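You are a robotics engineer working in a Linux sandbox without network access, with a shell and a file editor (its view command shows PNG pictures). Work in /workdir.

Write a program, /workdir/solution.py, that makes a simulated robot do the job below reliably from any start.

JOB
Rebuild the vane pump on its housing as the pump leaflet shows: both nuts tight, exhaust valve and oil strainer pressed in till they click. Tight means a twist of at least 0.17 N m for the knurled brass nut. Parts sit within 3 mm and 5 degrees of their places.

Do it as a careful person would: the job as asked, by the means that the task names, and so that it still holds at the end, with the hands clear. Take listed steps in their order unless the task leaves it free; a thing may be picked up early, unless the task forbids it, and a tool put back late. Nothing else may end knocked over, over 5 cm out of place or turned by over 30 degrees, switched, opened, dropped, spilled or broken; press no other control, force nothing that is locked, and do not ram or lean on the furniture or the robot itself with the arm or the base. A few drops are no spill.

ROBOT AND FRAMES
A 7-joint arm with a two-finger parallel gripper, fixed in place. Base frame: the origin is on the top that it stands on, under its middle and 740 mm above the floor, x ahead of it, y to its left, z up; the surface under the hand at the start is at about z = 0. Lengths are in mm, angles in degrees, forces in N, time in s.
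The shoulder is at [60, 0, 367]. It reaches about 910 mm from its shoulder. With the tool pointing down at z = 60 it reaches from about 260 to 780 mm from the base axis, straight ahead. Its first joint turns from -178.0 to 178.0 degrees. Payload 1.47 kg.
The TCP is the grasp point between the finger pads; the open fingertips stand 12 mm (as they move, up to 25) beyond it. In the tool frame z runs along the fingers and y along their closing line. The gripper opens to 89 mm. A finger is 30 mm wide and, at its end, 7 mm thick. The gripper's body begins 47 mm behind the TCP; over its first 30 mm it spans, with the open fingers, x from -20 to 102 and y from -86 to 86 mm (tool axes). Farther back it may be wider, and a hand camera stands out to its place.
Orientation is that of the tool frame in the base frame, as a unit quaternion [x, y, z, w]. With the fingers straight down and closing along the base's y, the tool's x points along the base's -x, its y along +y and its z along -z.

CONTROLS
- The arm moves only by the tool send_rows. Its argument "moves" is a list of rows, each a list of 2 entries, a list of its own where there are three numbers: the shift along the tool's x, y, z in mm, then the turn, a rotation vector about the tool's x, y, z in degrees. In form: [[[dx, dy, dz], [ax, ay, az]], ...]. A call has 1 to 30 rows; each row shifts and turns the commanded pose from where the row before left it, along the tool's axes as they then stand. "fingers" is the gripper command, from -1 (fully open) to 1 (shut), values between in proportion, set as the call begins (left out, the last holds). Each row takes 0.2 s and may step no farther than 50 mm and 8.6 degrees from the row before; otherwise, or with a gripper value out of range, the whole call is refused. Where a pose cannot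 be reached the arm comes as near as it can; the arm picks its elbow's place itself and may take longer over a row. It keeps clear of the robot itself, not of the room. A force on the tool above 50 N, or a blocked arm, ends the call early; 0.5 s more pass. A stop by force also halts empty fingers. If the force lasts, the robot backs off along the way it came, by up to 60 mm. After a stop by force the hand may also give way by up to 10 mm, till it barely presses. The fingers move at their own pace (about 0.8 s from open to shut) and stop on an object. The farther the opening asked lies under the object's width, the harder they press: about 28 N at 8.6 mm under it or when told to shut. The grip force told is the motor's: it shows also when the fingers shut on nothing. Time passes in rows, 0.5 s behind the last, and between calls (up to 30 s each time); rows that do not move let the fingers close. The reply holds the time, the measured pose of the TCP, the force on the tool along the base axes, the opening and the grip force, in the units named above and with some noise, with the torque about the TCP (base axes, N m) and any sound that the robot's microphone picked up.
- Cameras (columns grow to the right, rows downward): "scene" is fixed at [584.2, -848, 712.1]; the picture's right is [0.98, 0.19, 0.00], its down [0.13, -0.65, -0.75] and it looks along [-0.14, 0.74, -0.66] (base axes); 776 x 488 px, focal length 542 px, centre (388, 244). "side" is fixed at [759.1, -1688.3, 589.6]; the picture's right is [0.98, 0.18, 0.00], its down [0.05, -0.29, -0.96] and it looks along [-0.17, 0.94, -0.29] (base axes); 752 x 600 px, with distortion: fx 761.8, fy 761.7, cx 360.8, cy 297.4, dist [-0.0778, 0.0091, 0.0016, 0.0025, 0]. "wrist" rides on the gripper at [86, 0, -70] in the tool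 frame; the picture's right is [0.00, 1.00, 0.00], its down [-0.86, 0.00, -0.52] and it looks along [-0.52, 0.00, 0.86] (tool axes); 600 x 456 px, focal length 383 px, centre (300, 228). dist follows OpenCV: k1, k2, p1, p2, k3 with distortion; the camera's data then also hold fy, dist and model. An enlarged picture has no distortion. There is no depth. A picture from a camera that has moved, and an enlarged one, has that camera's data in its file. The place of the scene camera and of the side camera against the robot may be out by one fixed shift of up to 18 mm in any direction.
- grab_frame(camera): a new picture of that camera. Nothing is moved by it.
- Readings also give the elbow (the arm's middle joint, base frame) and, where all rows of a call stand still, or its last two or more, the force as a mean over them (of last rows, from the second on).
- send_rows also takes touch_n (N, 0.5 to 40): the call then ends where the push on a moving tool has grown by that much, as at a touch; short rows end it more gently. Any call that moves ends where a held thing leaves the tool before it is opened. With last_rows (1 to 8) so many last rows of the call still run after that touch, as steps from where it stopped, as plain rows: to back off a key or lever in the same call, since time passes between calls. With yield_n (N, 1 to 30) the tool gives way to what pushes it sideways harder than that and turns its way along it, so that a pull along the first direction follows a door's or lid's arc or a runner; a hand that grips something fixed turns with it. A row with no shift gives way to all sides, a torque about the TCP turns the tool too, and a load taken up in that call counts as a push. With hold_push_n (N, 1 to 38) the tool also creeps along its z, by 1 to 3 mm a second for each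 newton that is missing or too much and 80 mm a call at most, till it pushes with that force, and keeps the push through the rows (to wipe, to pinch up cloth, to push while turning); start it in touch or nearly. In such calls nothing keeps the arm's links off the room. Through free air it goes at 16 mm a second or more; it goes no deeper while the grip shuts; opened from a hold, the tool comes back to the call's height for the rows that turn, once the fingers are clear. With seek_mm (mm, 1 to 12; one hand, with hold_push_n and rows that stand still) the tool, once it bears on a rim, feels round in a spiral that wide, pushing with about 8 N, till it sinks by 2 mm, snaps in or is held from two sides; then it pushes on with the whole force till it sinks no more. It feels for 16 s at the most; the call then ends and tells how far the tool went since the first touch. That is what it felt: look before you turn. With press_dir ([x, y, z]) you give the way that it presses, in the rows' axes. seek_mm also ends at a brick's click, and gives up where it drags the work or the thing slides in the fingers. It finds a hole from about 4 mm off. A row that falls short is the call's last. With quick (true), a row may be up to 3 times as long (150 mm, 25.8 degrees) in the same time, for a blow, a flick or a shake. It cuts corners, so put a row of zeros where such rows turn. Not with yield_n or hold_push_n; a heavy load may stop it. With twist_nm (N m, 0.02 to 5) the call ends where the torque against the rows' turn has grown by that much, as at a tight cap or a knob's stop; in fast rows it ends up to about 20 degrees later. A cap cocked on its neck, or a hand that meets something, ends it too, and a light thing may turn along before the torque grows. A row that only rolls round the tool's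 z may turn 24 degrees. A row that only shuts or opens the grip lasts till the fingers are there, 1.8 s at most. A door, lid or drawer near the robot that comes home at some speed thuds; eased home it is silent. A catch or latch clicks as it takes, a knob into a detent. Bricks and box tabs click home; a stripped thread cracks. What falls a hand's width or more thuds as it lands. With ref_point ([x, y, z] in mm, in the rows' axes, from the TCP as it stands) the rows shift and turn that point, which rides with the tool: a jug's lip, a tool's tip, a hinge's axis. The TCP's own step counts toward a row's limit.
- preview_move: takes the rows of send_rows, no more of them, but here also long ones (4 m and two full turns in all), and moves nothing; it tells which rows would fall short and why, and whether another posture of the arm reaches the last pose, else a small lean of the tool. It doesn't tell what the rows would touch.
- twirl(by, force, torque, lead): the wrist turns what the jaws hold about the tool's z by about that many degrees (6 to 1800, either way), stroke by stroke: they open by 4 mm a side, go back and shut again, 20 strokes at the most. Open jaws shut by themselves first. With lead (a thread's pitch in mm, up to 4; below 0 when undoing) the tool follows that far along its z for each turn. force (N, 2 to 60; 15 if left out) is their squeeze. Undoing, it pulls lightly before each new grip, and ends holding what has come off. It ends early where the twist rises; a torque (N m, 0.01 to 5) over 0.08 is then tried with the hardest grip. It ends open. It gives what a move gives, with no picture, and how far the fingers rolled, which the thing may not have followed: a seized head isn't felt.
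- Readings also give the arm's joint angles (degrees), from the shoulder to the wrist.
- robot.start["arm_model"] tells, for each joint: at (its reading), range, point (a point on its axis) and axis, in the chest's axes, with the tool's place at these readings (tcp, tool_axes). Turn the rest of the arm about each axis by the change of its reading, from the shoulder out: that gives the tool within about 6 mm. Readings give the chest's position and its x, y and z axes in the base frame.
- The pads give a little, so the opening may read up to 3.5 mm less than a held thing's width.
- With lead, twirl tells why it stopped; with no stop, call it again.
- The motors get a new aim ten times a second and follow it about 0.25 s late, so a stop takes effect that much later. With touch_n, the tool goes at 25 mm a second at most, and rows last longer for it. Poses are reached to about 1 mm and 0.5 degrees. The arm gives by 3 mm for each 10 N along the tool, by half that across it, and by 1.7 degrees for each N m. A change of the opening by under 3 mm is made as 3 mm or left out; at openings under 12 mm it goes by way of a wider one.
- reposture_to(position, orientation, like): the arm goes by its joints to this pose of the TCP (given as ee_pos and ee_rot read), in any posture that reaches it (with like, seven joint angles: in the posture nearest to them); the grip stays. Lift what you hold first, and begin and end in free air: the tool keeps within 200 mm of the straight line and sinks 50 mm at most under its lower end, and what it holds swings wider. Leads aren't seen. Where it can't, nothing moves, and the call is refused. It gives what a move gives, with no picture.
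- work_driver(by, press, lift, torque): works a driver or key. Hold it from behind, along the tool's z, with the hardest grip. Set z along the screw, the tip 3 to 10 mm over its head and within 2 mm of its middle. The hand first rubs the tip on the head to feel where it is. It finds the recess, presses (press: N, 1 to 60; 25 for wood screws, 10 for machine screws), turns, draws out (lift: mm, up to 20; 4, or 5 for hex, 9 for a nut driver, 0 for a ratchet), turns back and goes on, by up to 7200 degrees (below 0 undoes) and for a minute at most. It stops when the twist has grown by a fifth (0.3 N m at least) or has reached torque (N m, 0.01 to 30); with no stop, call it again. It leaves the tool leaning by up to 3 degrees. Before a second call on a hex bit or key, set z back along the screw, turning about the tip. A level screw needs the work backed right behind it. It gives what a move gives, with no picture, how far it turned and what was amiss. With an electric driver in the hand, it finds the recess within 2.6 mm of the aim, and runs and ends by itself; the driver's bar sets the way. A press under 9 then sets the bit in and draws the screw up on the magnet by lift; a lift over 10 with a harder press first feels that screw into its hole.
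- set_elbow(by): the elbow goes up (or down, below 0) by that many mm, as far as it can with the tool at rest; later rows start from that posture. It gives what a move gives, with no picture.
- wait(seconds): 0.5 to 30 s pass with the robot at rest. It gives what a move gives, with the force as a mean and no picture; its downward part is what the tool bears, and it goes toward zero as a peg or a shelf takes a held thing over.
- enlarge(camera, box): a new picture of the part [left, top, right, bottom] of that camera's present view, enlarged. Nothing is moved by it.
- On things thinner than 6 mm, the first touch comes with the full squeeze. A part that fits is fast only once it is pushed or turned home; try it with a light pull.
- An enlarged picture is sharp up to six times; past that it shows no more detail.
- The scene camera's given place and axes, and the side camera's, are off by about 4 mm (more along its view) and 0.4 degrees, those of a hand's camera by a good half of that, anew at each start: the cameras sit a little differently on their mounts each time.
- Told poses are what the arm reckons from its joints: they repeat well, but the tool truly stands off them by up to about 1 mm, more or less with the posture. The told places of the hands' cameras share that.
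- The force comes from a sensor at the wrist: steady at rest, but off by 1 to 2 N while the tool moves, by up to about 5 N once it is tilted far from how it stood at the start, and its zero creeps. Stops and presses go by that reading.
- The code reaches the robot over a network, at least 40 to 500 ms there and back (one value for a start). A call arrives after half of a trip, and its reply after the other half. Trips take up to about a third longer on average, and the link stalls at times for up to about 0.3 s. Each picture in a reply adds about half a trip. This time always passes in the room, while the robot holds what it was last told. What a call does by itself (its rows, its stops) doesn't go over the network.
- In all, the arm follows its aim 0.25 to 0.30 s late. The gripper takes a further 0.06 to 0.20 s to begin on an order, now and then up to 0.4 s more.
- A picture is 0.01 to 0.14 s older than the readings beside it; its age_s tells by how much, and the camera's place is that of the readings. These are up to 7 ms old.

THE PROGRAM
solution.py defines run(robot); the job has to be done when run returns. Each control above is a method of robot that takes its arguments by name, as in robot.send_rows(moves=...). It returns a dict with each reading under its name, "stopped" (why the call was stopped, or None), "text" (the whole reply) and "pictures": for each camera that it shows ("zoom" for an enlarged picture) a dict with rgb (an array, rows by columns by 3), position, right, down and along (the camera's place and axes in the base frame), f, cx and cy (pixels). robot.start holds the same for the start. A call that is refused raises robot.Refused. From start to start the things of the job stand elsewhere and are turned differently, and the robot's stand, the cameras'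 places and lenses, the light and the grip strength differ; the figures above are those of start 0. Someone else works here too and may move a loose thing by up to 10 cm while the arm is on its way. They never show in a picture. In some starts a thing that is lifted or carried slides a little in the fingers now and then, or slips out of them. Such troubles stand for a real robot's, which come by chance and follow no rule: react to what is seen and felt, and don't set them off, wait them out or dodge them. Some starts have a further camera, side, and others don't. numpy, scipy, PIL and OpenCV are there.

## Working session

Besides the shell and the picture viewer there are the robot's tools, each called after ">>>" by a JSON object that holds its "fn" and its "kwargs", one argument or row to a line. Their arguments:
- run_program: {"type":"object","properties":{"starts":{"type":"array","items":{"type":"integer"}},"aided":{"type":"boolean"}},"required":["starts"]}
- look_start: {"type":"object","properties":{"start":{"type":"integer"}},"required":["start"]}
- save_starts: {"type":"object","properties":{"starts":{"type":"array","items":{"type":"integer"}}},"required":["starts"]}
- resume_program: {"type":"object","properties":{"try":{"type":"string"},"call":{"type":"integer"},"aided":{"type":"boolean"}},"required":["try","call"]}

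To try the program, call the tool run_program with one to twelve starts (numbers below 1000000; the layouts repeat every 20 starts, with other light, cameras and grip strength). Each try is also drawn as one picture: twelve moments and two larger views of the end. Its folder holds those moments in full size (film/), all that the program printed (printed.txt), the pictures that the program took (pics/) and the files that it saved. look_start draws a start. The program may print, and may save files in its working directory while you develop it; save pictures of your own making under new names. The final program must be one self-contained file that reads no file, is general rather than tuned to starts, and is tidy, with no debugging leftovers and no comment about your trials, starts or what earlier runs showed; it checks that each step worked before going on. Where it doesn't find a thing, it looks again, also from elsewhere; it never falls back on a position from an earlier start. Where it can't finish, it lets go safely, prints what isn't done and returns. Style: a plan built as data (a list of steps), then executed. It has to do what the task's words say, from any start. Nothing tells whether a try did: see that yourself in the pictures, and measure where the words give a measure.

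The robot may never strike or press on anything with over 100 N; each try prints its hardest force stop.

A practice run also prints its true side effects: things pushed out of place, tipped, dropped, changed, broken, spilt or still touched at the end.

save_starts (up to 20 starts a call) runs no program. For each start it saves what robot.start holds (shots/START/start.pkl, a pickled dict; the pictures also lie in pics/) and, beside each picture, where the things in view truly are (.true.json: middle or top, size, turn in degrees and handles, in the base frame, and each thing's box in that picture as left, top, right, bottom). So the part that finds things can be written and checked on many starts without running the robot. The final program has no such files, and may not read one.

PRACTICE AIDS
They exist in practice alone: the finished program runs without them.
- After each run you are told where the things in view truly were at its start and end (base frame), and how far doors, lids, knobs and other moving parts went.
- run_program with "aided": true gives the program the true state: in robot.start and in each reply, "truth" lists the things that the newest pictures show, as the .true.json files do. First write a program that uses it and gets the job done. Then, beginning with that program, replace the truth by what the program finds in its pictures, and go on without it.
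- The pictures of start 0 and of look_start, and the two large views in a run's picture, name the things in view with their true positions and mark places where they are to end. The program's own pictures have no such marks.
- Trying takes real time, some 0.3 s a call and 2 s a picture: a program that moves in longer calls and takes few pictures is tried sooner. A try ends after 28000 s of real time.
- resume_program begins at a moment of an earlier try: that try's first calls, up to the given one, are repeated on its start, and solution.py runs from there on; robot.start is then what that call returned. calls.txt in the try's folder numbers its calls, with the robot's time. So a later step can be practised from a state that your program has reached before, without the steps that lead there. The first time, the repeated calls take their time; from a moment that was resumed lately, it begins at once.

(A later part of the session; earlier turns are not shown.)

```bash
cd /workdir && wc -l src/*.py && cat dev/build.py
```

```text
    87 src/a_geom.py
   204 src/b_shapes.py
   197 src/c_parts.py
   195 src/d_hand.py
   281 src/e_vision.py
   253 src/f_arm.py
   483 src/g_world.py
   230 src/h_grasp.py
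   525 src/i_work.py
    43 src/z_run.py
  2498 total
import glob,sys,re
s=''.join(open(f).read() for f in sorted(glob.glob('/workdir/src/[a-z]_*.py')))
if 'final' in sys.argv: s=''.join(l for l in s.splitlines(True) if not re.match(r'\s*note\(',l))
else:
    s+=open('/workdir/dev/hooks.py').read()
    for f in sys.argv[1:]: s+=open(f).read()
open('/workdir/solution.py','w').write(s.rstrip()+'\n');compile(s,'solution.py','exec');print(len(s.splitlines()),'lines')
```

```bash
cd /workdir && cat src/i_work.py
```

```text
# ---------------------------------------------------------------- handling the parts

class Handler:
    """Picks parts up, carries them and sets them down.

    spot is where the part in work was last known to be; misses are the tool poses at which picks
    have failed, and taken_at that of the last pick; away leads back to free air while the hand is down at a part.
    """

    def __init__(self, finder):
        self.finder, self.eyes, self.arm, self.bench = finder, finder.eyes, finder.arm, finder.bench
        self.kind = self.grasp = self.spot = self.away = self.taken_at = None
        self.misses = []

    @property
    def frame(self):
        """The pose of the held part."""
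        return self.arm.tool @ self.grasp.hold

    def rise(self, height, speed=80.0):
        self.arm.move(shifted(self.arm.aim, EZ * height), speed)

    def has_failed(self, tool):
        return sum(np.linalg.norm((tool - miss)[:3, 3]) < 15 and abs(tool[:3, 1] @ miss[:3, 1]) > 0.94 for miss in self.misses) > 1

    def approach(self, part, grasps):
        """Brings the open hand over a part for the first of these grasps that the arm can get to."""
        obstacles, barred = self.bench.obstacles(), []
        for grasp in grasps:
            tool = grasp.tool_for(part.frame)
            if len(barred) > 12:
                break
            if self.has_failed(tool) or any(np.linalg.norm(change_between(tool, other)) < 10 for other in barred):
                continue
            if abs(self.arm.opening - grasp.opening) > 3:
                self.arm.open_to(grasp.opening)
            try:
                self.arm.travel(shifted(tool, grasp.away), obstacles, onward=[tool])
            except NoWay:
                barred.append(tool)
                continue
            note('grasp', part.kind.name, grasp.grip.width, carry(grasp.hold, grasp.grip.point), 'pick', np.linalg.norm(split(tool)[0]), split(tool)[1], 'place', np.linalg.norm(split(grasp.tool_for(grasp.goal))[0]), split(grasp.tool_for(grasp.goal))[1])
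            return grasp
        raise NoWay(f"the hand cannot get at the {part.kind.name}")

    def confirm(self, part):
        """Takes a last look at a part from just above it and gives it as it lies now."""
        kind = part.kind
        view = self.eyes.screened(self.eyes.snap(part.middle, kind.shape.radius + 15))
        self.bench.forget(part)
        if part.sure and view.shows(part.skin).mean() < 0.6:
            return part
        seen = best_of(settle(view, kind, frame) for frame in [part.frame] + best_matches(view, kind.shape, [part.frame], 6))
        note('hover', seen.middle, seen.middle - part.middle, seen.quality)
        if seen.quality < 0.9:
            rivals = [other for other in self.finder.spot_all(view, lookalikes(kind))
                      if not part.sure or abs(other.middle[2] - part.middle[2]) < 1]
            rival = best_of([seen] + rivals)
            if rival.quality > max(BELIEVABLE, seen.quality + 0.05) and not seen.lies_like(rival):
                note('rival', rival.kind.name, rival.middle, rival.kind.rest_of(rival.frame), rival.quality)
                self.bench.add(rival)
                raise Trouble(f"the {kind.name} lies otherwise than it seemed")
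        if seen.quality < BELIEVABLE - 0.1 * part.sure:
            raise Trouble(f"the {kind.name} is not where it was seen")
        if not part.lies_like(seen, 7):
            self.bench.add(seen)
            raise Trouble(f"the {kind.name} has moved")
        return seen

    def reach_down(self, part, grasps):
        """Lowers the fingers beside a part; gives the part as it lies and the grasp that was chosen."""
        arm = self.arm
        self.spot = part.middle
        grasp = self.approach(part, grasps)
        part = self.confirm(part)
        tool = grasp.tool_for(part.frame)
        tips = carry(tool, hand_at(grasp.opening).corners)[:, 2].min()
        overlap = part.skin[:, 2].max() - tips
        self.away = np.array(grasp.away)
        arm.move(shifted(tool, self.away / self.away[2] * (overlap + 5)), 60)
        if not arm.follow(arm.straight(arm.corrected(tool), 12) + [arm.corrected(tool)] * 2, touch_n=4):
            if arm.tool[2, 3] - tool[2, 3] > (1.2 if grasp.opening else 3.0):
                self.misses.append(tool)
                raise Trouble(f"the fingers met something beside the {part.kind.name}")
        if overlap < 4.5:
            arm.alight()
        return part, grasp

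    def pick(self, part, grasps):
        arm = self.arm
        part, grasp = self.reach_down(part, grasps)
        point = carry(inverse(arm.tool) @ part.frame, grasp.grip.point) * (1, 0, 1)
        hold = shifted(grasp.hold, point - carry(grasp.hold, grasp.grip.point))
        self.kind, self.grasp = part.kind, Grasp(grasp.grip, hold, grasp.goal)
        arm.open_to(grasp.grip.width - 10)
        note('gripped', arm.opening, arm.reading['grasp_force'], arm.force, 'err', (arm.tool - grasp.tool_for(part.frame))[:3, 3])
        if not self.holding():
            self.misses.append(arm.tool)
            arm.open_to(grasp.opening)
            raise Trouble(f"the fingers did not close on the {part.kind.name} as they should")
        if part.kind.flat and part.floor > self.bench.floor_at(part.middle) + 4:
            self.bench.posts.append(part.middle + 0.8 * (part.skin - part.middle) - EZ * np.ptp(part.skin[:, 2]))
        self.away, self.taken_at = None, arm.tool
        self.lift()

    def lift(self):
        """Lifts the part that was just gripped: straight up, or also outward where the robot's mounting plate overhangs it."""
        arm, obstacles, load = self.arm, self.bench.obstacles(), (self.kind.shape, self.grasp.hold)
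        free = shifted(arm.aim, EZ * 12)
        ends = [shifted(arm.aim, at_height(polar(out, arm.kinematics.azimuth(free)), HOVER)) for out in (0, 20, 40)]
        way = max((arm.straight(end, 80, free) for end in ends),
                  key=lambda frames: min(5, *(arm.room(frame, obstacles, load) // 1 for frame in frames)))
        arm.glide(arm.straight(free, 25) + way)
        self.check_grip()

    def back_out(self):
        away, self.away = self.away, None
        if away is not None:
            self.arm.move(shifted(self.arm.aim, away), 60)

    def shove(self, part, shoves):
        """Slides a part along the floor and looks where it has got to."""
        arm = self.arm
        seen, grasp = self.reach_down(part, shoves)
        stroke, start = (grasp.goal - part.frame)[:3, 3], arm.tool
        arm.follow([shifted(arm.aim, -EZ * grasp.grip.depth)] * 2)
        arm.feel(shifted(arm.aim, stroke), 16, 9)
        note('shoved', stroke, (arm.tool - start)[:3, 3], arm.force)
        self.spot = seen.middle + (arm.tool - start)[:3, 3]
        arm.follow([shifted(arm.aim, 3 * EZ - unit(stroke))] * 2)
        self.back_out()
        self.finder.fallen.add(part.kind)
        self.finder.look_again(part.kind, self.spot)

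    def holding(self):
        return self.grasp is not None and -1.6 < self.grasp.grip.width - self.arm.opening < self.grasp.grip.give

    def check_grip(self):
        self.spot = self.frame[:3, 3]
        if not self.holding():
            raise Trouble(f"the {self.kind.name} has left the fingers")

    def carry_over(self, rise):
        tool = self.grasp.tool_for(self.grasp.goal)
        try:
            self.arm.travel(shifted(tool, EZ * rise), self.bench.obstacles(), (self.kind.shape, self.grasp.hold), [tool])
        finally:
            self.check_grip()

    def measure_hold(self, view=None):
        """Fits the held part in a picture, allowing for its having slid where enough of it shows beside the pads.

        Tells whether all is well, as against a large part that has swung right round in the grip.
        """
        grasp, shape = self.grasp, self.kind.shape
        view = view or self.eyes.snap(carry(self.frame, shape.middle), shape.radius + 15)
        axes = view.tool[:3, :3]

        def fitted(sink, ways, slack, reach):
            frame = shifted(view.tool @ grasp.hold, -EZ * sink)
            lever = frame[:3, :3] @ -grasp.grip.point
            basis = np.block([[ways, np.radians(np.cross(axes.T, lever)).T], [np.zeros((3, 3)), axes]])
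            frame = fit([view], shape, frame, basis * slack, reach)
            return agreement(view, shape, frame), inverse(view.tool) @ frame

        quality, hold = fitted(0, axes, (0.5, 0.15, 0.3, 0.05, 0.1, 0.5), 1.0)
        note('held', carry(hold, grasp.grip.point) - carry(grasp.hold, grasp.grip.point), turn_vector(hold @ inverse(grasp.hold)), quality)
        if quality < 0.85 and (self.kind.flat or self.kind.round):
            ways = np.column_stack([np.cross(axes[:, 1], EZ), axes[:, 1], EZ])
            slid = max((fitted(sink, ways, (0.5, 0.15, 2, 0.05, 5, 1), 2.0) for sink in (0, 3, 6, 9, -3)), key=lambda match: match[0])
            note('  slid?', carry(slid[1], grasp.grip.point) - carry(grasp.hold, grasp.grip.point), turn_vector(slid[1] @ inverse(grasp.hold)), slid[0])
            if slid[0] > max(quality + 0.12, 0.6):
                quality, hold = slid
        if quality > 0.45 and grasp.grip.width - self.arm.opening < 3.6:
            grasp.hold = hold
        view.screens.append((shape, view.tool @ grasp.hold))
        return quality > 0.25 or not self.kind.flat

    def lower(self, start, way, touch):
        """Goes down from a tool pose by that far, or till it meets something; the lighter the touch, the slower at first and at last."""
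        frames, gone = [], 0.0
        while gone < way:
            gone += 3.0 if 15 < gone < way - 9 else min(1.0, touch / 2)
            frames.append(shifted(start, -EZ * min(gone, way)))
        self.arm.follow(frames + frames[-1:], touch_n=touch)

    def descend(self, tool, height, touch):
        """Goes down to a tool pose, feeling its way from a little above that height over it."""
        above = shifted(tool, EZ * (height + 9))
        self.arm.move(above, 60)
        self.lower(self.arm.corrected(above), height + 9, touch)
        note('  lower', (self.arm.tool - tool)[:3, 3], self.arm.force, bool(self.arm.reading['stopped']))

    def release(self):
        self.arm.ease()
        if self.grasp:
            self.spot = self.frame[:3, 3]
            self.arm.open_to(self.grasp.opening)
            self.grasp = None

    def free_spots(self, part):
        """Places on the bare bench, in easy reach and with room for the hand, nearest first."""
        bench = self.bench
        bare = ndimage.binary_closing(bench.bare_cells(self.eyes.overview()))
        cells = np.rint((bench.obstacles(but=part).points[:, :2] - bench.cells[0, 0, :2]) / bench.CELL).astype(int)
        bare[tuple(cells.clip(0, len(bare) - 1).T[::-1])] = False
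        room = ndimage.distance_transform_edt(bare) * bench.CELL - part.kind.shape.radius
        reach = bench.distances(self.arm.kinematics.shoulder)
        cost = bench.distances(part.middle) / 4 + abs(reach - 470).clip(60) - 4 * room.clip(0, 60)
        cost[room < 15] = np.inf
        while np.isfinite(cost.min()):
            place = bench.cells.reshape(-1, 3)[cost.argmin()]
            cost[bench.distances(place) < 110] = np.inf
            yield place

    def restage(self, planner):
        """Brings a part to where it is easier to take, turned further upright if that can be done."""
        part = planner.part
        grasps = planner.staging_grasps(list(islice(self.free_spots(part), 6)))
        note('restage', part.rest, [part.kind.rest_of(g.goal)[0] for g in grasps[:1]])
        try:
            self.pick(part, grasps)
        except NoWay:
            try:
                return self.shove(part, planner.shoves())
            finally:
                self.bench.forget(part)
        return self.set_down()

    def set_down(self):
        kind = self.kind
        self.carry_over(HOVER)
        height, touch = (5, 1.5) if self.measure_hold() else (HOVER - 10, 9)
        self.descend(shifted(self.grasp.tool_for(self.grasp.goal), -EZ * 2.2), height, touch)
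        self.release()
        self.rise(HOVER)
        self.finder.look_again(kind, self.spot)

    def put_away(self):
        """Sets the held part down on the bench, the way up that it was to be let go; failing that, puts it back."""
        kind, goal = self.kind, self.grasp.goal
        for place, yaw in product(islice(self.free_spots(Part(kind, self.frame)), 3), (0, 60, -60, 120, -120)):
            self.grasp.goal = kind.grounded(turn(EZ * yaw) @ goal[:3, :3], place, 0.0)
            try:
                return self.set_down()
            except NoWay:
                if not self.grasp:
                    return None
        if np.linalg.norm((self.arm.tool - self.taken_at)[:2, 3]) > 50:
            raise NoWay(f"there is no place to set the {kind.name} down")
        self.misses += [self.taken_at] * 2
        self.descend(shifted(self.taken_at, -EZ * 2), 5, 1.5)
        return self.withdraw()

    def get_clear(self):
        """Draws the hand up out of the work and sets down what it still holds."""
        arm = self.arm
        arm.ease()
        if not self.holding():
            self.release()
        self.back_out()
        lowest = carry(arm.tool, hand_at(arm.opening).corners)[:, 2].min()
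        if self.grasp:
            lowest = min(lowest, carry(self.frame, self.kind.shape.skin)[:, 2].min())
        clear = STUD_TOP + 25 if np.linalg.norm((arm.tool - self.bench.pump)[:2, 3]) < 90 else HOVER + 10
        if lowest < clear - 3:
            self.rise(clear - lowest, 30 if self.grasp else 60)
        if self.grasp:
            self.put_away()

    def withdraw(self):
        self.release()
        self.get_clear()

    def stand_back(self):
        """Lets go of anything still held, on whatever is under it, and lifts the hand well clear."""
        if self.holding():
            self.lower(self.arm.aim, self.arm.aim[2, 3], 2)
        self.withdraw()
        self.rise(max(0.0, 200 - self.arm.aim[2, 3]))


# ---------------------------------------------------------------- fitting the parts

FIRMEST = 44.0


@dataclass
class Step:
    """A part and its seat in the pump's frame.

    mouth is how far above its seat the part first meets the pump; proud, how far above its
    seat it stops by itself; drop, how far above that it is let go, for the fingers' sake.
    finish is what is done to it from there. straddle is the opening at which the fingertips
    can press on it. host is the fitted part that takes it, where that is not the housing.
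    Where it sticks, it is worked in with the force push, and turned by twist at each step.
    """
    kind: Kind
    seat: tuple
    mouth: float
    proud: float = 0.0
    drop: float = 0.0
    straddle: float = 0.0
    finish: Callable = None
    host: Kind = None
    push: float = 7.0
    twist: float = 0.0

    @property
    def carried(self):
        """How far above its seat the part is carried."""
        return self.proud + self.drop


class Fitter:
    """Carries out the steps. pump is the pump's pose as last seen from close by."""
    TRIES = 12

    def __init__(self, robot, kinds):
        self.robot, self.arm = robot, Arm(robot)
        self.bench = Bench(self.arm.kinematics.shoulder)
        self.eyes = Eyes(robot, self.arm, self.bench)
        self.finder = Finder(self.eyes, kinds)
        self.hand = Handler(self.finder)
        self.pump = None

    def seat_of(self, step):
        """A step's seat in the pump's frame, following its host's play; a round part's x axis points outward."""
        for part in self.bench.fitted:
            if part.kind is step.host:
                host = inverse(self.bench.pump) @ part.frame
                return pose(host[:3, 3] * (1, 1, 0), yaw=wrap(bearing(host[:3, 0]), 180)) @ pose(step.seat)
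        return pose(step.seat, yaw=bearing(step.seat) * step.kind.round)

    def measure_pump(self, view):
        assembly = self.bench.assembly()
        frame = fit([view], assembly, self.bench.pump, (0.7, 0.7, 0.3, 0, 0, 0.2), 1.8)
        note('pump', (frame - self.bench.pump)[:3, 3], turn_vector(frame @ inverse(self.bench.pump))[2], agreement(view, assembly, frame))
        self.pump = frame if agreement(view, assembly, frame) > 0.45 else self.bench.pump

    def planner_for(self, part, step):
        seat = self.bench.pump @ self.seat_of(step)
        around = self.bench.floor_at(carry(self.bench.pump, at_height([(0, 20), (0, 40)], 0.0))).min()
        return Planner(self.arm.kinematics, self.bench, part, shifted(seat, EZ * step.carried), max(seat[2, 3], around), self.rise_for(step))

    @staticmethod
    def rise_for(step):
        """How far above its goal a part is clear of the studs."""
        return max(HOVER, STUD_TOP + 22 - step.seat[2] - step.carried - step.kind.shape.skin[:, 2].min())

    def fetch(self, step):
        """Takes the step's part in a grasp that can fit it, setting it down in between if need be."""
        for _ in range(5):
            part = self.finder.find(step.kind, self.hand.spot)
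            planner = self.planner_for(part, step)
            try:
                return self.hand.pick(part, planner.fitting_grasps())
            except NoWay:
                self.hand.restage(planner)
        raise Trouble(f"the {step.kind.name} cannot be taken the right way")

    def height(self, step):
        """How far the held part is above its seat."""
        middle = step.kind.shape.middle
        return carry(self.hand.frame, middle)[2] - carry(self.pump @ self.seat_of(step), middle)[2]

    def insert(self, step):
        """Brings the held part over the pump and lowers it; where it is stopped short, feels for the way in."""
        arm, hand, grasp = self.arm, self.hand, self.hand.grasp
        hand.carry_over(self.rise_for(step))
        view = self.eyes.snap(carry(hand.frame, step.kind.shape.middle) - EZ * 25, 62)
        if not hand.measure_hold(view):
            raise Trouble(f"the {step.kind.name} has swung round in the fingers")
        self.measure_pump(view)
        past = 0.0 if step.drop else 1.2
        tool = grasp.tool_for(self.pump @ inverse(self.bench.pump) @ grasp.goal)
        touch = min(3.5, step.push / 2)
        hand.descend(shifted(tool, -EZ * past), step.mouth - step.carried + past, touch)
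        worm, seek, look = partial(self.work_in, step), partial(arm.seek, force=4), hand.measure_hold
        for remedy in (worm, look, worm, partial(seek, 2.5), worm, partial(seek, 4), worm, worm, look):
            if not self.is_down(step):
                remedy()
                note('  remedy', getattr(remedy, 'func', remedy).__name__, self.height(step), arm.force)
            if not self.is_down(step):
                hand.lower(arm.aim, self.height(step) - step.carried + past, touch)
        note('  down', self.height(step) - step.carried, (arm.tool - tool)[:3, 3], arm.force)
        if not self.is_down(step):
            raise Trouble(f"the {step.kind.name} does not go in")

    def work_in(self, step):
        """Works a stuck part down, turning it so that the fingers move away from the studs."""
        askew = wrap(bearing(self.pump[:3, 1]) - bearing(self.arm.aim[:3, 1]), 180)
        pivot = pose(self.hand.frame[:3, 3])
        self.arm.worm(step.push, pivot @ pose(yaw=np.copysign(step.twist, askew)) @ inverse(pivot))

    def is_down(self, step):
        self.hand.check_grip()
        return self.height(step) < step.carried + 1.3

    def fingertips_over(self, point, heading, opening):
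        """The upright tool pose with the fingertips at a point of the pump's frame."""
        return tool_pose(carry(self.pump, point) + EZ * tip_length(opening), heading)

    def fingertip_height(self):
        return self.arm.tool[2, 3] - tip_length(self.arm.opening) - self.pump[2, 3]

    def reach_for(self, point, opening, headings):
        """Brings the empty hand, upright, with its fingertips to a point of the pump's frame."""
        arm, obstacles = self.arm, self.bench.obstacles()
        self.hand.withdraw()
        arm.open_to(opening)
        for heading in headings:
            tool = self.fingertips_over(point, heading, opening)
            with suppress(NoWay):
                if obstacles.hand_room(hand_at(opening), tool) > 1:
                    arm.travel(shifted(tool, EZ * max(10, STUD_TOP + 25 - point[2])), obstacles, onward=[tool])
                    return arm.move(tool, 50)
        raise Trouble("there is no room for the hand at the pump")

    def touch_top(self, step, height):
        """Lowers the fingertips onto a part that stands up to that height above its seat."""
        arm = self.arm
        headings = bearing(self.pump[:3, 0]) + np.array([0, 180, 30, 210, -30, 150])
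        headings = sorted(headings, key=lambda heading: abs(wrap(heading - arm.kinematics.azimuth(self.pump))) > 90)
        self.reach_for(carry(self.seat_of(step), step.kind.face + EZ * (height + 4.5)), step.straddle, headings)
        arm.feel(shifted(arm.aim, -EZ * (height + 6)), 7, 3)

    def press_flush(self, step):
        """Pushes the seal into its recess."""
        self.touch_top(step, step.proud + 1)
        for force in (26, FIRMEST):
            self.arm.bear(force)
            note('press', force, self.fingertip_height(), self.arm.force)
            if self.fingertip_height() < HOUSING.solids[0].high + 1.2:
                return
        raise Trouble("the seal does not go flush")

    def tighten(self, step):
        """Runs a nut down its thread till the twist is well over what counts as tight."""
        arm = self.arm
        headings = arm.kinematics.azimuth(self.pump) + np.array([40, 0, 80])
        self.reach_for(np.add(step.seat, EZ * (step.proud + 7)), 35, headings)
        for _ in range(8):
            reply = arm.take_in(self.robot.twirl(by=1800, force=15, torque=NUT_TWIST, lead=NUT_LEAD))
            note('twirl', self.fingertip_height(), arm.joints, arm.opening, arm.force)
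            if "torque asked for" in (reply["stopped"] or ""):
                return
            if self.fingertip_height() < step.seat[2] + 2:
                break
        raise Trouble("the nut does not come tight")

    def press_in(self, step):
        """Starts a plug in while it is still in the grip, then presses it flat with the shut fingers; it has to click."""
        arm = self.arm
        if self.hand.holding():
            arm.bear(26, lambda: arm.clicked or self.height(step) < -2)
            note('push', self.height(step), arm.force, arm.opening, arm.clicked)
        self.touch_top(step, step.proud)
        arm.bear(FIRMEST, lambda: arm.clicked and arm.force[2] > 24)
        note('press', self.fingertip_height(), arm.force, arm.clicked)
        if not arm.clicked and abs(self.fingertip_height() - step.seat[2] - step.kind.face[2] + 0.5) > 0.7:
            raise Trouble(f"the {step.kind.name} does not click")

    def sight(self, view, step, height):
        """The step's part, if the view shows it at that height above its seat."""
        kind, seat = step.kind, shifted(self.seat_of(step), EZ * height)
        view.screens[1:] = [(kind.shape, self.pump @ seat)]
        self.measure_pump(view)
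        view.screens[1:] = [(self.bench.assembly(), self.pump), (SHAFT, self.pump)]
        frame = fit([view], kind.crown, self.pump @ seat, (1, 1, 0.2, 0, 0, 2), 1.5)
        found = inverse(self.pump) @ frame
        error, quality = change_between(seat, found), agreement(view, kind.crown, frame)
        coloured = kind is STRAINER or colour_share(view, kind.crown, kind.tint, frame) > 0.3
        note('sight', height, error, quality, colour_share(view, kind.crown, kind.tint, frame))
        if quality > 0.5 and coloured and np.linalg.norm(error[:3]) < 2.5:
            return Part(kind, self.bench.pump @ found, quality - 0.1 * np.linalg.norm(error[:3]))
        return None

    def inspect(self, step):
        """The step's part at or above its seat, as seen from where the hand is or else from either side."""
        point, radius = carry(self.pump @ self.seat_of(step), step.kind.shape.middle), max(45, step.kind.shape.radius + 12)
        across, heights = bearing(self.pump[:3, 1]), {0} if self.arm.clicked else {0, step.proud}
        for side in (None, across, across + 180):
            view = self.eyes.snap(point, radius) if side is None else self.eyes.look(point, radius, 220, [side])
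            if part := best_of(filter(None, (self.sight(view, step, height) for height in heights))):
                return part
        stuck = filter(None, (self.sight(view, step, height) for height in np.arange(2, step.mouth + 1, 2)))
        return best_of(part for part in stuck if part.quality > 0.55)

    def rise_of(self, part, step):
        return part.frame[2, 3] - self.bench.pump[2, 3] - step.seat[2]

    def carry_out(self, step):
        """Does a step, trying again after a mishap, till the part is seen at its seat."""
        hand = self.hand
        hand.spot, self.pump = self.bench.pump[:3, 3], self.bench.pump
        brought = finished = False
        for _ in range(self.TRIES):
            try:
                hand.get_clear()
                part = self.inspect(step) if brought else None
                if part and self.rise_of(part, step) < 1.5 and (finished or not step.finish):
                    return self.bench.fitted.append(part)
                finished = False
                if not part:
                    note('fetch', brought)
                    brought = False
                    self.fetch(step)
                    brought, self.arm.clicked = True, False
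                    self.insert(step)
                elif self.rise_of(part, step) > step.proud + 1.5:
                    note('TAMP', self.rise_of(part, step))
                    self.touch_top(step, self.rise_of(part, step))
                    self.arm.bear(12)
                if step.finish:
                    step.finish(self, step)
                hand.release()
                finished = True
            except (Trouble, self.robot.Refused) as trouble:
                print(f"Trying again: {trouble}.")
                note('TROUBLE', trouble)
                self.finder.fallen.add(step.kind)
        raise Trouble(f"the {step.kind.name} could not be fitted")
```

```bash
cd /workdir && cat src/z_run.py && cat src/f_arm.py && grep -n "NUT_" src/*.py
```

```text
# ---------------------------------------------------------------- the plan

def stage(rotor, ring, vane, level, height, drop):
    return [Step(rotor, (0, 0, level), mouth=SHAFT_TOP - level, straddle=24),
            Step(ring, (0, 0, level), mouth=STUD_TOP - level, straddle=66),
            *(Step(vane, (x, 0, level), mouth=height, drop=drop, host=rotor) for x in (-19.9, 19.9))]


def make_plan():
    """The leaflet's steps, in its order."""
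    return [Step(SEAL, (0, 0, 28), mouth=57, proud=5.2, drop=5.3, straddle=17.5, finish=Fitter.press_flush, push=4, twist=4),
            *stage(TALL_ROTOR, TALL_RING, BROWN_VANE, level=34, height=26, drop=13.8),
            Step(PLATE, (0, 0, 60), mouth=STUD_TOP - 60, drop=4.2, straddle=40),
            *stage(SHORT_ROTOR, SHORT_RING, GREEN_VANE, level=66, height=16, drop=11.1),
            Step(COVER, (0, 0, 82), mouth=STUD_TOP - 82, straddle=40),
            *(Step(WASHER, (*stud, 90), mouth=STUD_TOP - 90, drop=8.2, straddle=9) for stud in STUDS),
            *(Step(NUT, (*stud, 91.6), mouth=STUD_TOP - 91.6, proud=5.5, straddle=9, finish=Fitter.tighten) for stud in STUDS),
            Step(STRAINER, (*STRAINER_PORT, 90), mouth=7, proud=4.2, finish=Fitter.press_in, host=COVER),
            Step(VALVE, (*VALVE_PORT, 90), mouth=7, proud=4.6, finish=Fitter.press_in, host=COVER, push=15)]


def execute(fitter, plan):
    """Does the steps in their order; gives those that are left undone."""
    left = list(plan)
    try:
        fitter.finder.take_stock()
        while left:
            note('=====', left[0].kind.name, fitter)
            fitter.carry_out(left[0])
            left.pop(0)
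    except (Trouble, Missing, fitter.robot.Refused) as trouble:
        print(f"Giving up: {trouble}.")
    return left


def run(robot):
    plan = make_plan()
    fitter = Fitter(robot, [step.kind for step in plan])
    left = execute(fitter, plan)
    for leave in (fitter.hand.get_clear, fitter.hand.stand_back):
        with suppress(Trouble, robot.Refused):
            leave()
    print(f"Not done: {', '.join(step.kind.name for step in left)}." if left else "The pump is rebuilt.")
# ---------------------------------------------------------------- moving the arm

class Trouble(Exception):
    """Something did not go as meant; the step may be tried again."""


class NoWay(Trouble):
    """There is no clear way to a pose; nothing has moved."""


COMPLIANCE = np.array([0.2, 0.2, 0.35])


class Arm:
    """Sends the arm to poses.

    aim is the commanded pose, from which each row counts. bias is what has to be added to the
    tool's readings for them to agree with the told places of the hand's camera. tare is the
    force that was read when the hand was last in free air.
    """

    def __init__(self, robot):
        self.robot, self.reading = robot, robot.start
        self.kinematics = Kinematics(robot.start)
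        self.bias, self.pictures = np.zeros(6), 0
        self.aim, self.doubt = self.tool, 1.0
        self.clicked, self.tare = False, np.zeros(3)

    @property
    def tool(self):
        return nudged(pose(self.reading["ee_pos"], Rotation.from_quat(self.reading["ee_rot"]).as_matrix()), self.bias)

    @property
    def joints(self):
        return np.array(self.reading["joint angles"], float)

    @property
    def opening(self):
        return float(self.reading["opening"])

    @property
    def force(self):
        return self.reading["wrist_force"] - self.tare

    def agree_with(self, tool):
        """Learns the bias from the tool's pose as a picture tells it."""
        self.pictures += 1
        change = change_between(self.tool, tool) / min(self.pictures, 4)
        self.bias, self.aim = self.bias + change, nudged(self.aim, change)

    def take_in(self, reply, aim=None):
        """Notes a reply. Without a known aim, the measured pose has to stand for it."""
        self.reading = reply
        for sound in re.findall("snap|click|pop", "".join(re.findall("heard:.*", reply["text"]))):
            self.clicked = sound != "pop"
        if aim is None:
            self.aim, self.doubt = self.tool, 1 + self.force @ self.force / 4
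        else:
            self.aim = aim
        return reply

    def rows(self, frames):
        steps = [inverse(a) @ b for a, b in zip([self.aim, *frames], frames)]
        return [[step[:3, 3].round(4).tolist(), turn_vector(step).round(4).tolist()] for step in steps]

    def follow(self, frames, **options):
        """Goes through these poses, one row each; tells whether it got to the end."""
        for first in range(0, len(frames), 30):
            batch = frames[first:first + 30]
            reply = self.robot.send_rows(moves=self.rows(batch), **options)
            arrived = not reply["stopped"] and "out of reach" not in reply["text"]
            way = unit((batch[-1] - batch[0])[:3, 3])
            on_line = "row's line" in reply["text"] and way.any()
            self.take_in(reply, batch[-1] if on_line or arrived and "hold_push_n" not in options else None)
            if on_line:
                self.aim = shifted(self.aim, way * (way @ (self.tool - self.aim)[:3, 3]))
            if not arrived:
                return False
        return True

    def straight(self, goal, speed, start=None):
        """Poses on the straight way to a goal, for a speed in mm/s."""
        start = self.aim if start is None else start
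        change = change_between(start, goal)
        count = int(max(np.linalg.norm(change[:3]) / (0.2 * speed), np.linalg.norm(change[3:]) / 8)) + 1
        return [nudged(start, change * (i + 1) / count) for i in range(count)]

    def glide(self, frames):
        """A move through free air, ending at rest."""
        if not self.follow(frames + [frames[-1]] * 2):
            raise Trouble(f"the arm stopped short ({self.reading['stopped'] or 'out of reach'})")
        if np.linalg.norm(self.force) < 8:
            self.tare = self.tare + self.force
        trust = self.doubt / (1 + self.doubt)
        self.aim, self.doubt = nudged(self.aim, trust * change_between(self.aim, self.tool)), trust + 0.02

    def move(self, goal, speed=80.0):
        self.glide(self.straight(goal, speed))

    def corrected(self, goal):
        """What to aim at for a goal straight below, given how the tool now stands off its aim."""
        return shifted(goal, 0.4 * (self.aim - self.tool)[:3, 3])

    def feel(self, goal, speed, touch):
        """Moves toward a goal till the push grows by touch; tells whether it met something."""
        return not self.follow(self.straight(goal, speed), touch_n=touch)

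    def bear(self, force, till=lambda: False):
        """Pushes straight down in small steps up to a force, easing any pull to the side."""
        start = self.tool
        for _ in range(14):
            if self.force[2] > force - 2.5 or till():
                return
            aside = (0.5 * (start - self.tool)[:3, 3] + 0.12 * self.force) * (1, 1, 0)
            arrived = self.follow([shifted(self.aim, aside - EZ * min(2.5, 0.22 * (force - self.force[2])))] * 4)
            note('    bear', (self.tool - start)[:3, 3], (self.aim - start)[:3, 3], self.force, self.opening)
            if not arrived:
                return

    def alight(self):
        """Sinks the last millimetres, till the fingertips rest lightly on the floor."""
        for _ in range(7):
            if self.force[2] < 0.8:
                self.follow([shifted(self.aim, -EZ * 0.6)] * 2)
                note('    alight', self.tool[2, 3], self.force)

    def worm(self, force, twist=np.eye(4)):
        """Pushes down in small steps, each with a twist, and gives way to the side, as a chamfer leads, till the tool sinks."""
        start = self.tool
        for _ in range(8):
            step = (0.22 * self.force * (1, 1, 0)).clip(-0.7, 0.7) - EZ * np.clip(0.25 * (force - self.force[2]), -1, 1)
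            arrived = self.follow([shifted(twist @ self.aim, step)] * 2)
            note('    worm', (self.tool - start)[:3, 3], (self.aim - start)[:3, 3], self.force)
            if not arrived or (start - self.tool)[2, 3] > 1.5 and self.force[2] < force - 2.5:
                return

    def seek(self, width, force):
        """Feels round in a spiral, pushing down, and follows the held part as far as it sinks."""
        self.follow([self.aim] * 3, hold_push_n=force, press_dir=(-self.aim[2, :3]).tolist(), seek_mm=width)

    def ease(self):
        """Takes the strain out of the arm where it still bears on something."""
        for _ in range(5):
            if np.linalg.norm(self.force) > 5:
                give = self.aim[:3, :3] @ (self.force @ self.aim[:3, :3] * COMPLIANCE)
                self.follow([shifted(self.aim, give)] * 3)

    def open_to(self, width):
        rows = 3 + int(abs(width - self.opening) / 18) + 3 * (min(width, self.opening) < 12)
        self.follow([self.aim] * rows, fingers=float(np.clip(1 - 2 * width / FULL_OPENING, -1, 1)))

    def coordinates(self, frame, roll):
        """Azimuth, distance and height round the shoulder, lean, and the heading that suits this wrist roll."""
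        lean, heading = split(frame)
        azimuth = self.kinematics.azimuth(frame)
        distance = np.linalg.norm((frame[:3, 3] - self.kinematics.shoulder)[:2])
        return np.array([azimuth, distance, frame[2, 3], *(turn(-EZ * azimuth) @ lean),
                         azimuth - roll + wrap(heading - azimuth + roll)])

    def frame_at(self, coordinates):
        azimuth, distance, height, *lean, heading = coordinates
        position = (*(self.kinematics.shoulder[:2] + polar(distance, azimuth)), height)
        return tool_pose(position, heading, turn(EZ * azimuth) @ lean)

    def routes(self, goal, roll):
        """Ways to a goal that swing round the shoulder, from the lowest to the highest; then those that first step aside."""
        ends = self.coordinates(self.aim, self.joints[6]), self.coordinates(goal, roll)
        lowest = max(ends[0][2], ends[1][2])
        heights = [lowest] + [z for z in (130, 190, 260, 340, 420) if z > lowest + 20]
        yield self.swept(ends) or [goal]
        for aside, height, drawn_in in product((0, 25, -25), heights, (False, True)):
            vias = [ends[0] + (aside, 0, 0, 0, 0, 0, aside), ends[1].copy()]
            for via in vias:
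                via[2] = height
                if drawn_in:
                    via[1], via[3:6] = np.clip(via[1], 300, 520), via[3:6] / 3
            if drawn_in or not aside:
                yield self.swept([ends[0], *vias, ends[1]]) or [goal]

    def swept(self, stops):
        """Poses, one for each row, on the way through these coordinates."""
        frames = []
        for a, b in zip(stops, stops[1:]):
            change = abs(b - a)
            length = np.linalg.norm([np.radians(change[0]) * max(a[1], b[1]), *change[1:3]])
            lean = np.radians(max(np.linalg.norm(a[3:6]), np.linalg.norm(b[3:6])))
            angle = change[6] + np.linalg.norm(change[3:6]) + lean * change[0]
            count = int(np.ceil(max(length / 30, angle / 8.3) - 1e-6))
            frames += [self.frame_at(a + (b - a) * (i + 1) / count) for i in range(count)]
        return frames

    def room(self, frame, obstacles, load):
        """The least distance of the hand and its load from the bench and all on it."""
        hand = hand_at(self.opening)
        gaps = [obstacles.hand_room(hand, frame), carry(frame, hand.corners)[:, 2].min()]
        if load:
            shape, hold = load
            gaps += [obstacles.part_room(shape, frame @ hold), carry(frame @ hold, shape.skin)[:, 2].min()]
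        return min(gaps)

    def is_clear(self, frames, obstacles, load, margin):
        """Whether the arm has room, and hand and load keep a margin; they may come closer where the way begins and ends."""
        ends = [(end[:3, 3], self.room(end, obstacles, load) - 1) for end in (self.aim, frames[-1])]
        for frame in frames:
            needed = min(margin, *(gap + 0.15 * max(0, np.linalg.norm(frame[:3, 3] - end) - 50) for end, gap in ends))
            if self.room(frame, obstacles, load) < needed:
                return False
        joints = self.joints
        least = min(0.0, obstacles.link_room(self.kinematics.link_points(joints)) - 1)
        for frame in frames:
            joints = self.kinematics.solve(frame, joints)
            if not self.kinematics.allows(joints, -2) or obstacles.link_room(self.kinematics.link_points(joints)) < least:
                return False
        return True

    def can_follow(self, frames):
        sparse = frames[::-1][::(len(frames) - 1) // 30 + 1][::-1]
        return "would fall short" not in self.robot.preview_move(moves=self.rows(sparse))["text"]

    def travel(self, goal, obstacles, load=None, onward=()):
        """Goes to a goal by a clear way, provided the poses onward can be reached from there.

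        load is the (shape, pose in the tool frame) of a held part.
        """
        joints = self.kinematics.natural(goal)
        if joints is not None and obstacles.link_room(self.kinematics.link_points(joints)) > -5:
            obstacles = obstacles.admitting(self.kinematics.link_points(self.joints), carry(self.aim, hand_at(self.opening).corners))
            tail = [frame for a, b in zip([goal, *onward], onward) for frame in self.straight(b, 150, a)]
            clear = (frames for margin in ((16, 6) if load else (16,)) for frames in self.routes(goal, joints[6])
                     if self.is_clear(frames, obstacles, load, margin))
            for frames in islice(clear, 3):
                if self.can_follow(frames + tail):
                    self.glide(frames)
                    return self.straighten(joints, obstacles, load)
        note('noway', goal[:3, 3], split(goal), joints, self.joints)
        raise NoWay("there is no clear way for the arm")

    def straighten(self, joints, obstacles, load):
        """Takes up these joint angles where the elbow has wandered far from them and there is room."""
        goal = self.aim
        frames = [self.kinematics.forward(between)[0] for between in np.linspace(self.joints, joints, 9)]
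        needed = min(15, self.room(goal, obstacles, load) - 3)
        if abs(joints - self.joints).max() > 25 and all(self.room(frame, obstacles, load) > max(needed, 8) for frame in frames):
            note('straighten', self.joints, max(np.linalg.norm(f[:3, 3] - goal[:3, 3]) for f in frames))
            told = nudged(goal, -self.bias)
            try:
                self.take_in(self.robot.reposture_to(position=told[:3, 3].tolist(), like=joints.tolist(),
                                                     orientation=Rotation.from_matrix(told[:3, :3]).as_quat().tolist()))
            except self.robot.Refused:
                return
            note('   ->', self.joints, self.tool[:3, 3] - goal[:3, 3])


src/c_parts.py:10:NUT_LEAD, NUT_TWIST = 1.0, 0.25
src/i_work.py:444:            reply = arm.take_in(self.robot.twirl(by=1800, force=15, torque=NUT_TWIST, lead=NUT_LEAD))
```

```bash
cd /workdir && ls runs | tail -8; cat runs/031*/printed.txt | cut -c1-260 | head -60
```

```text
026_start74
026_start76
026_start77
027_start69
028_start69
029_start69
030_start69
031_start69
```

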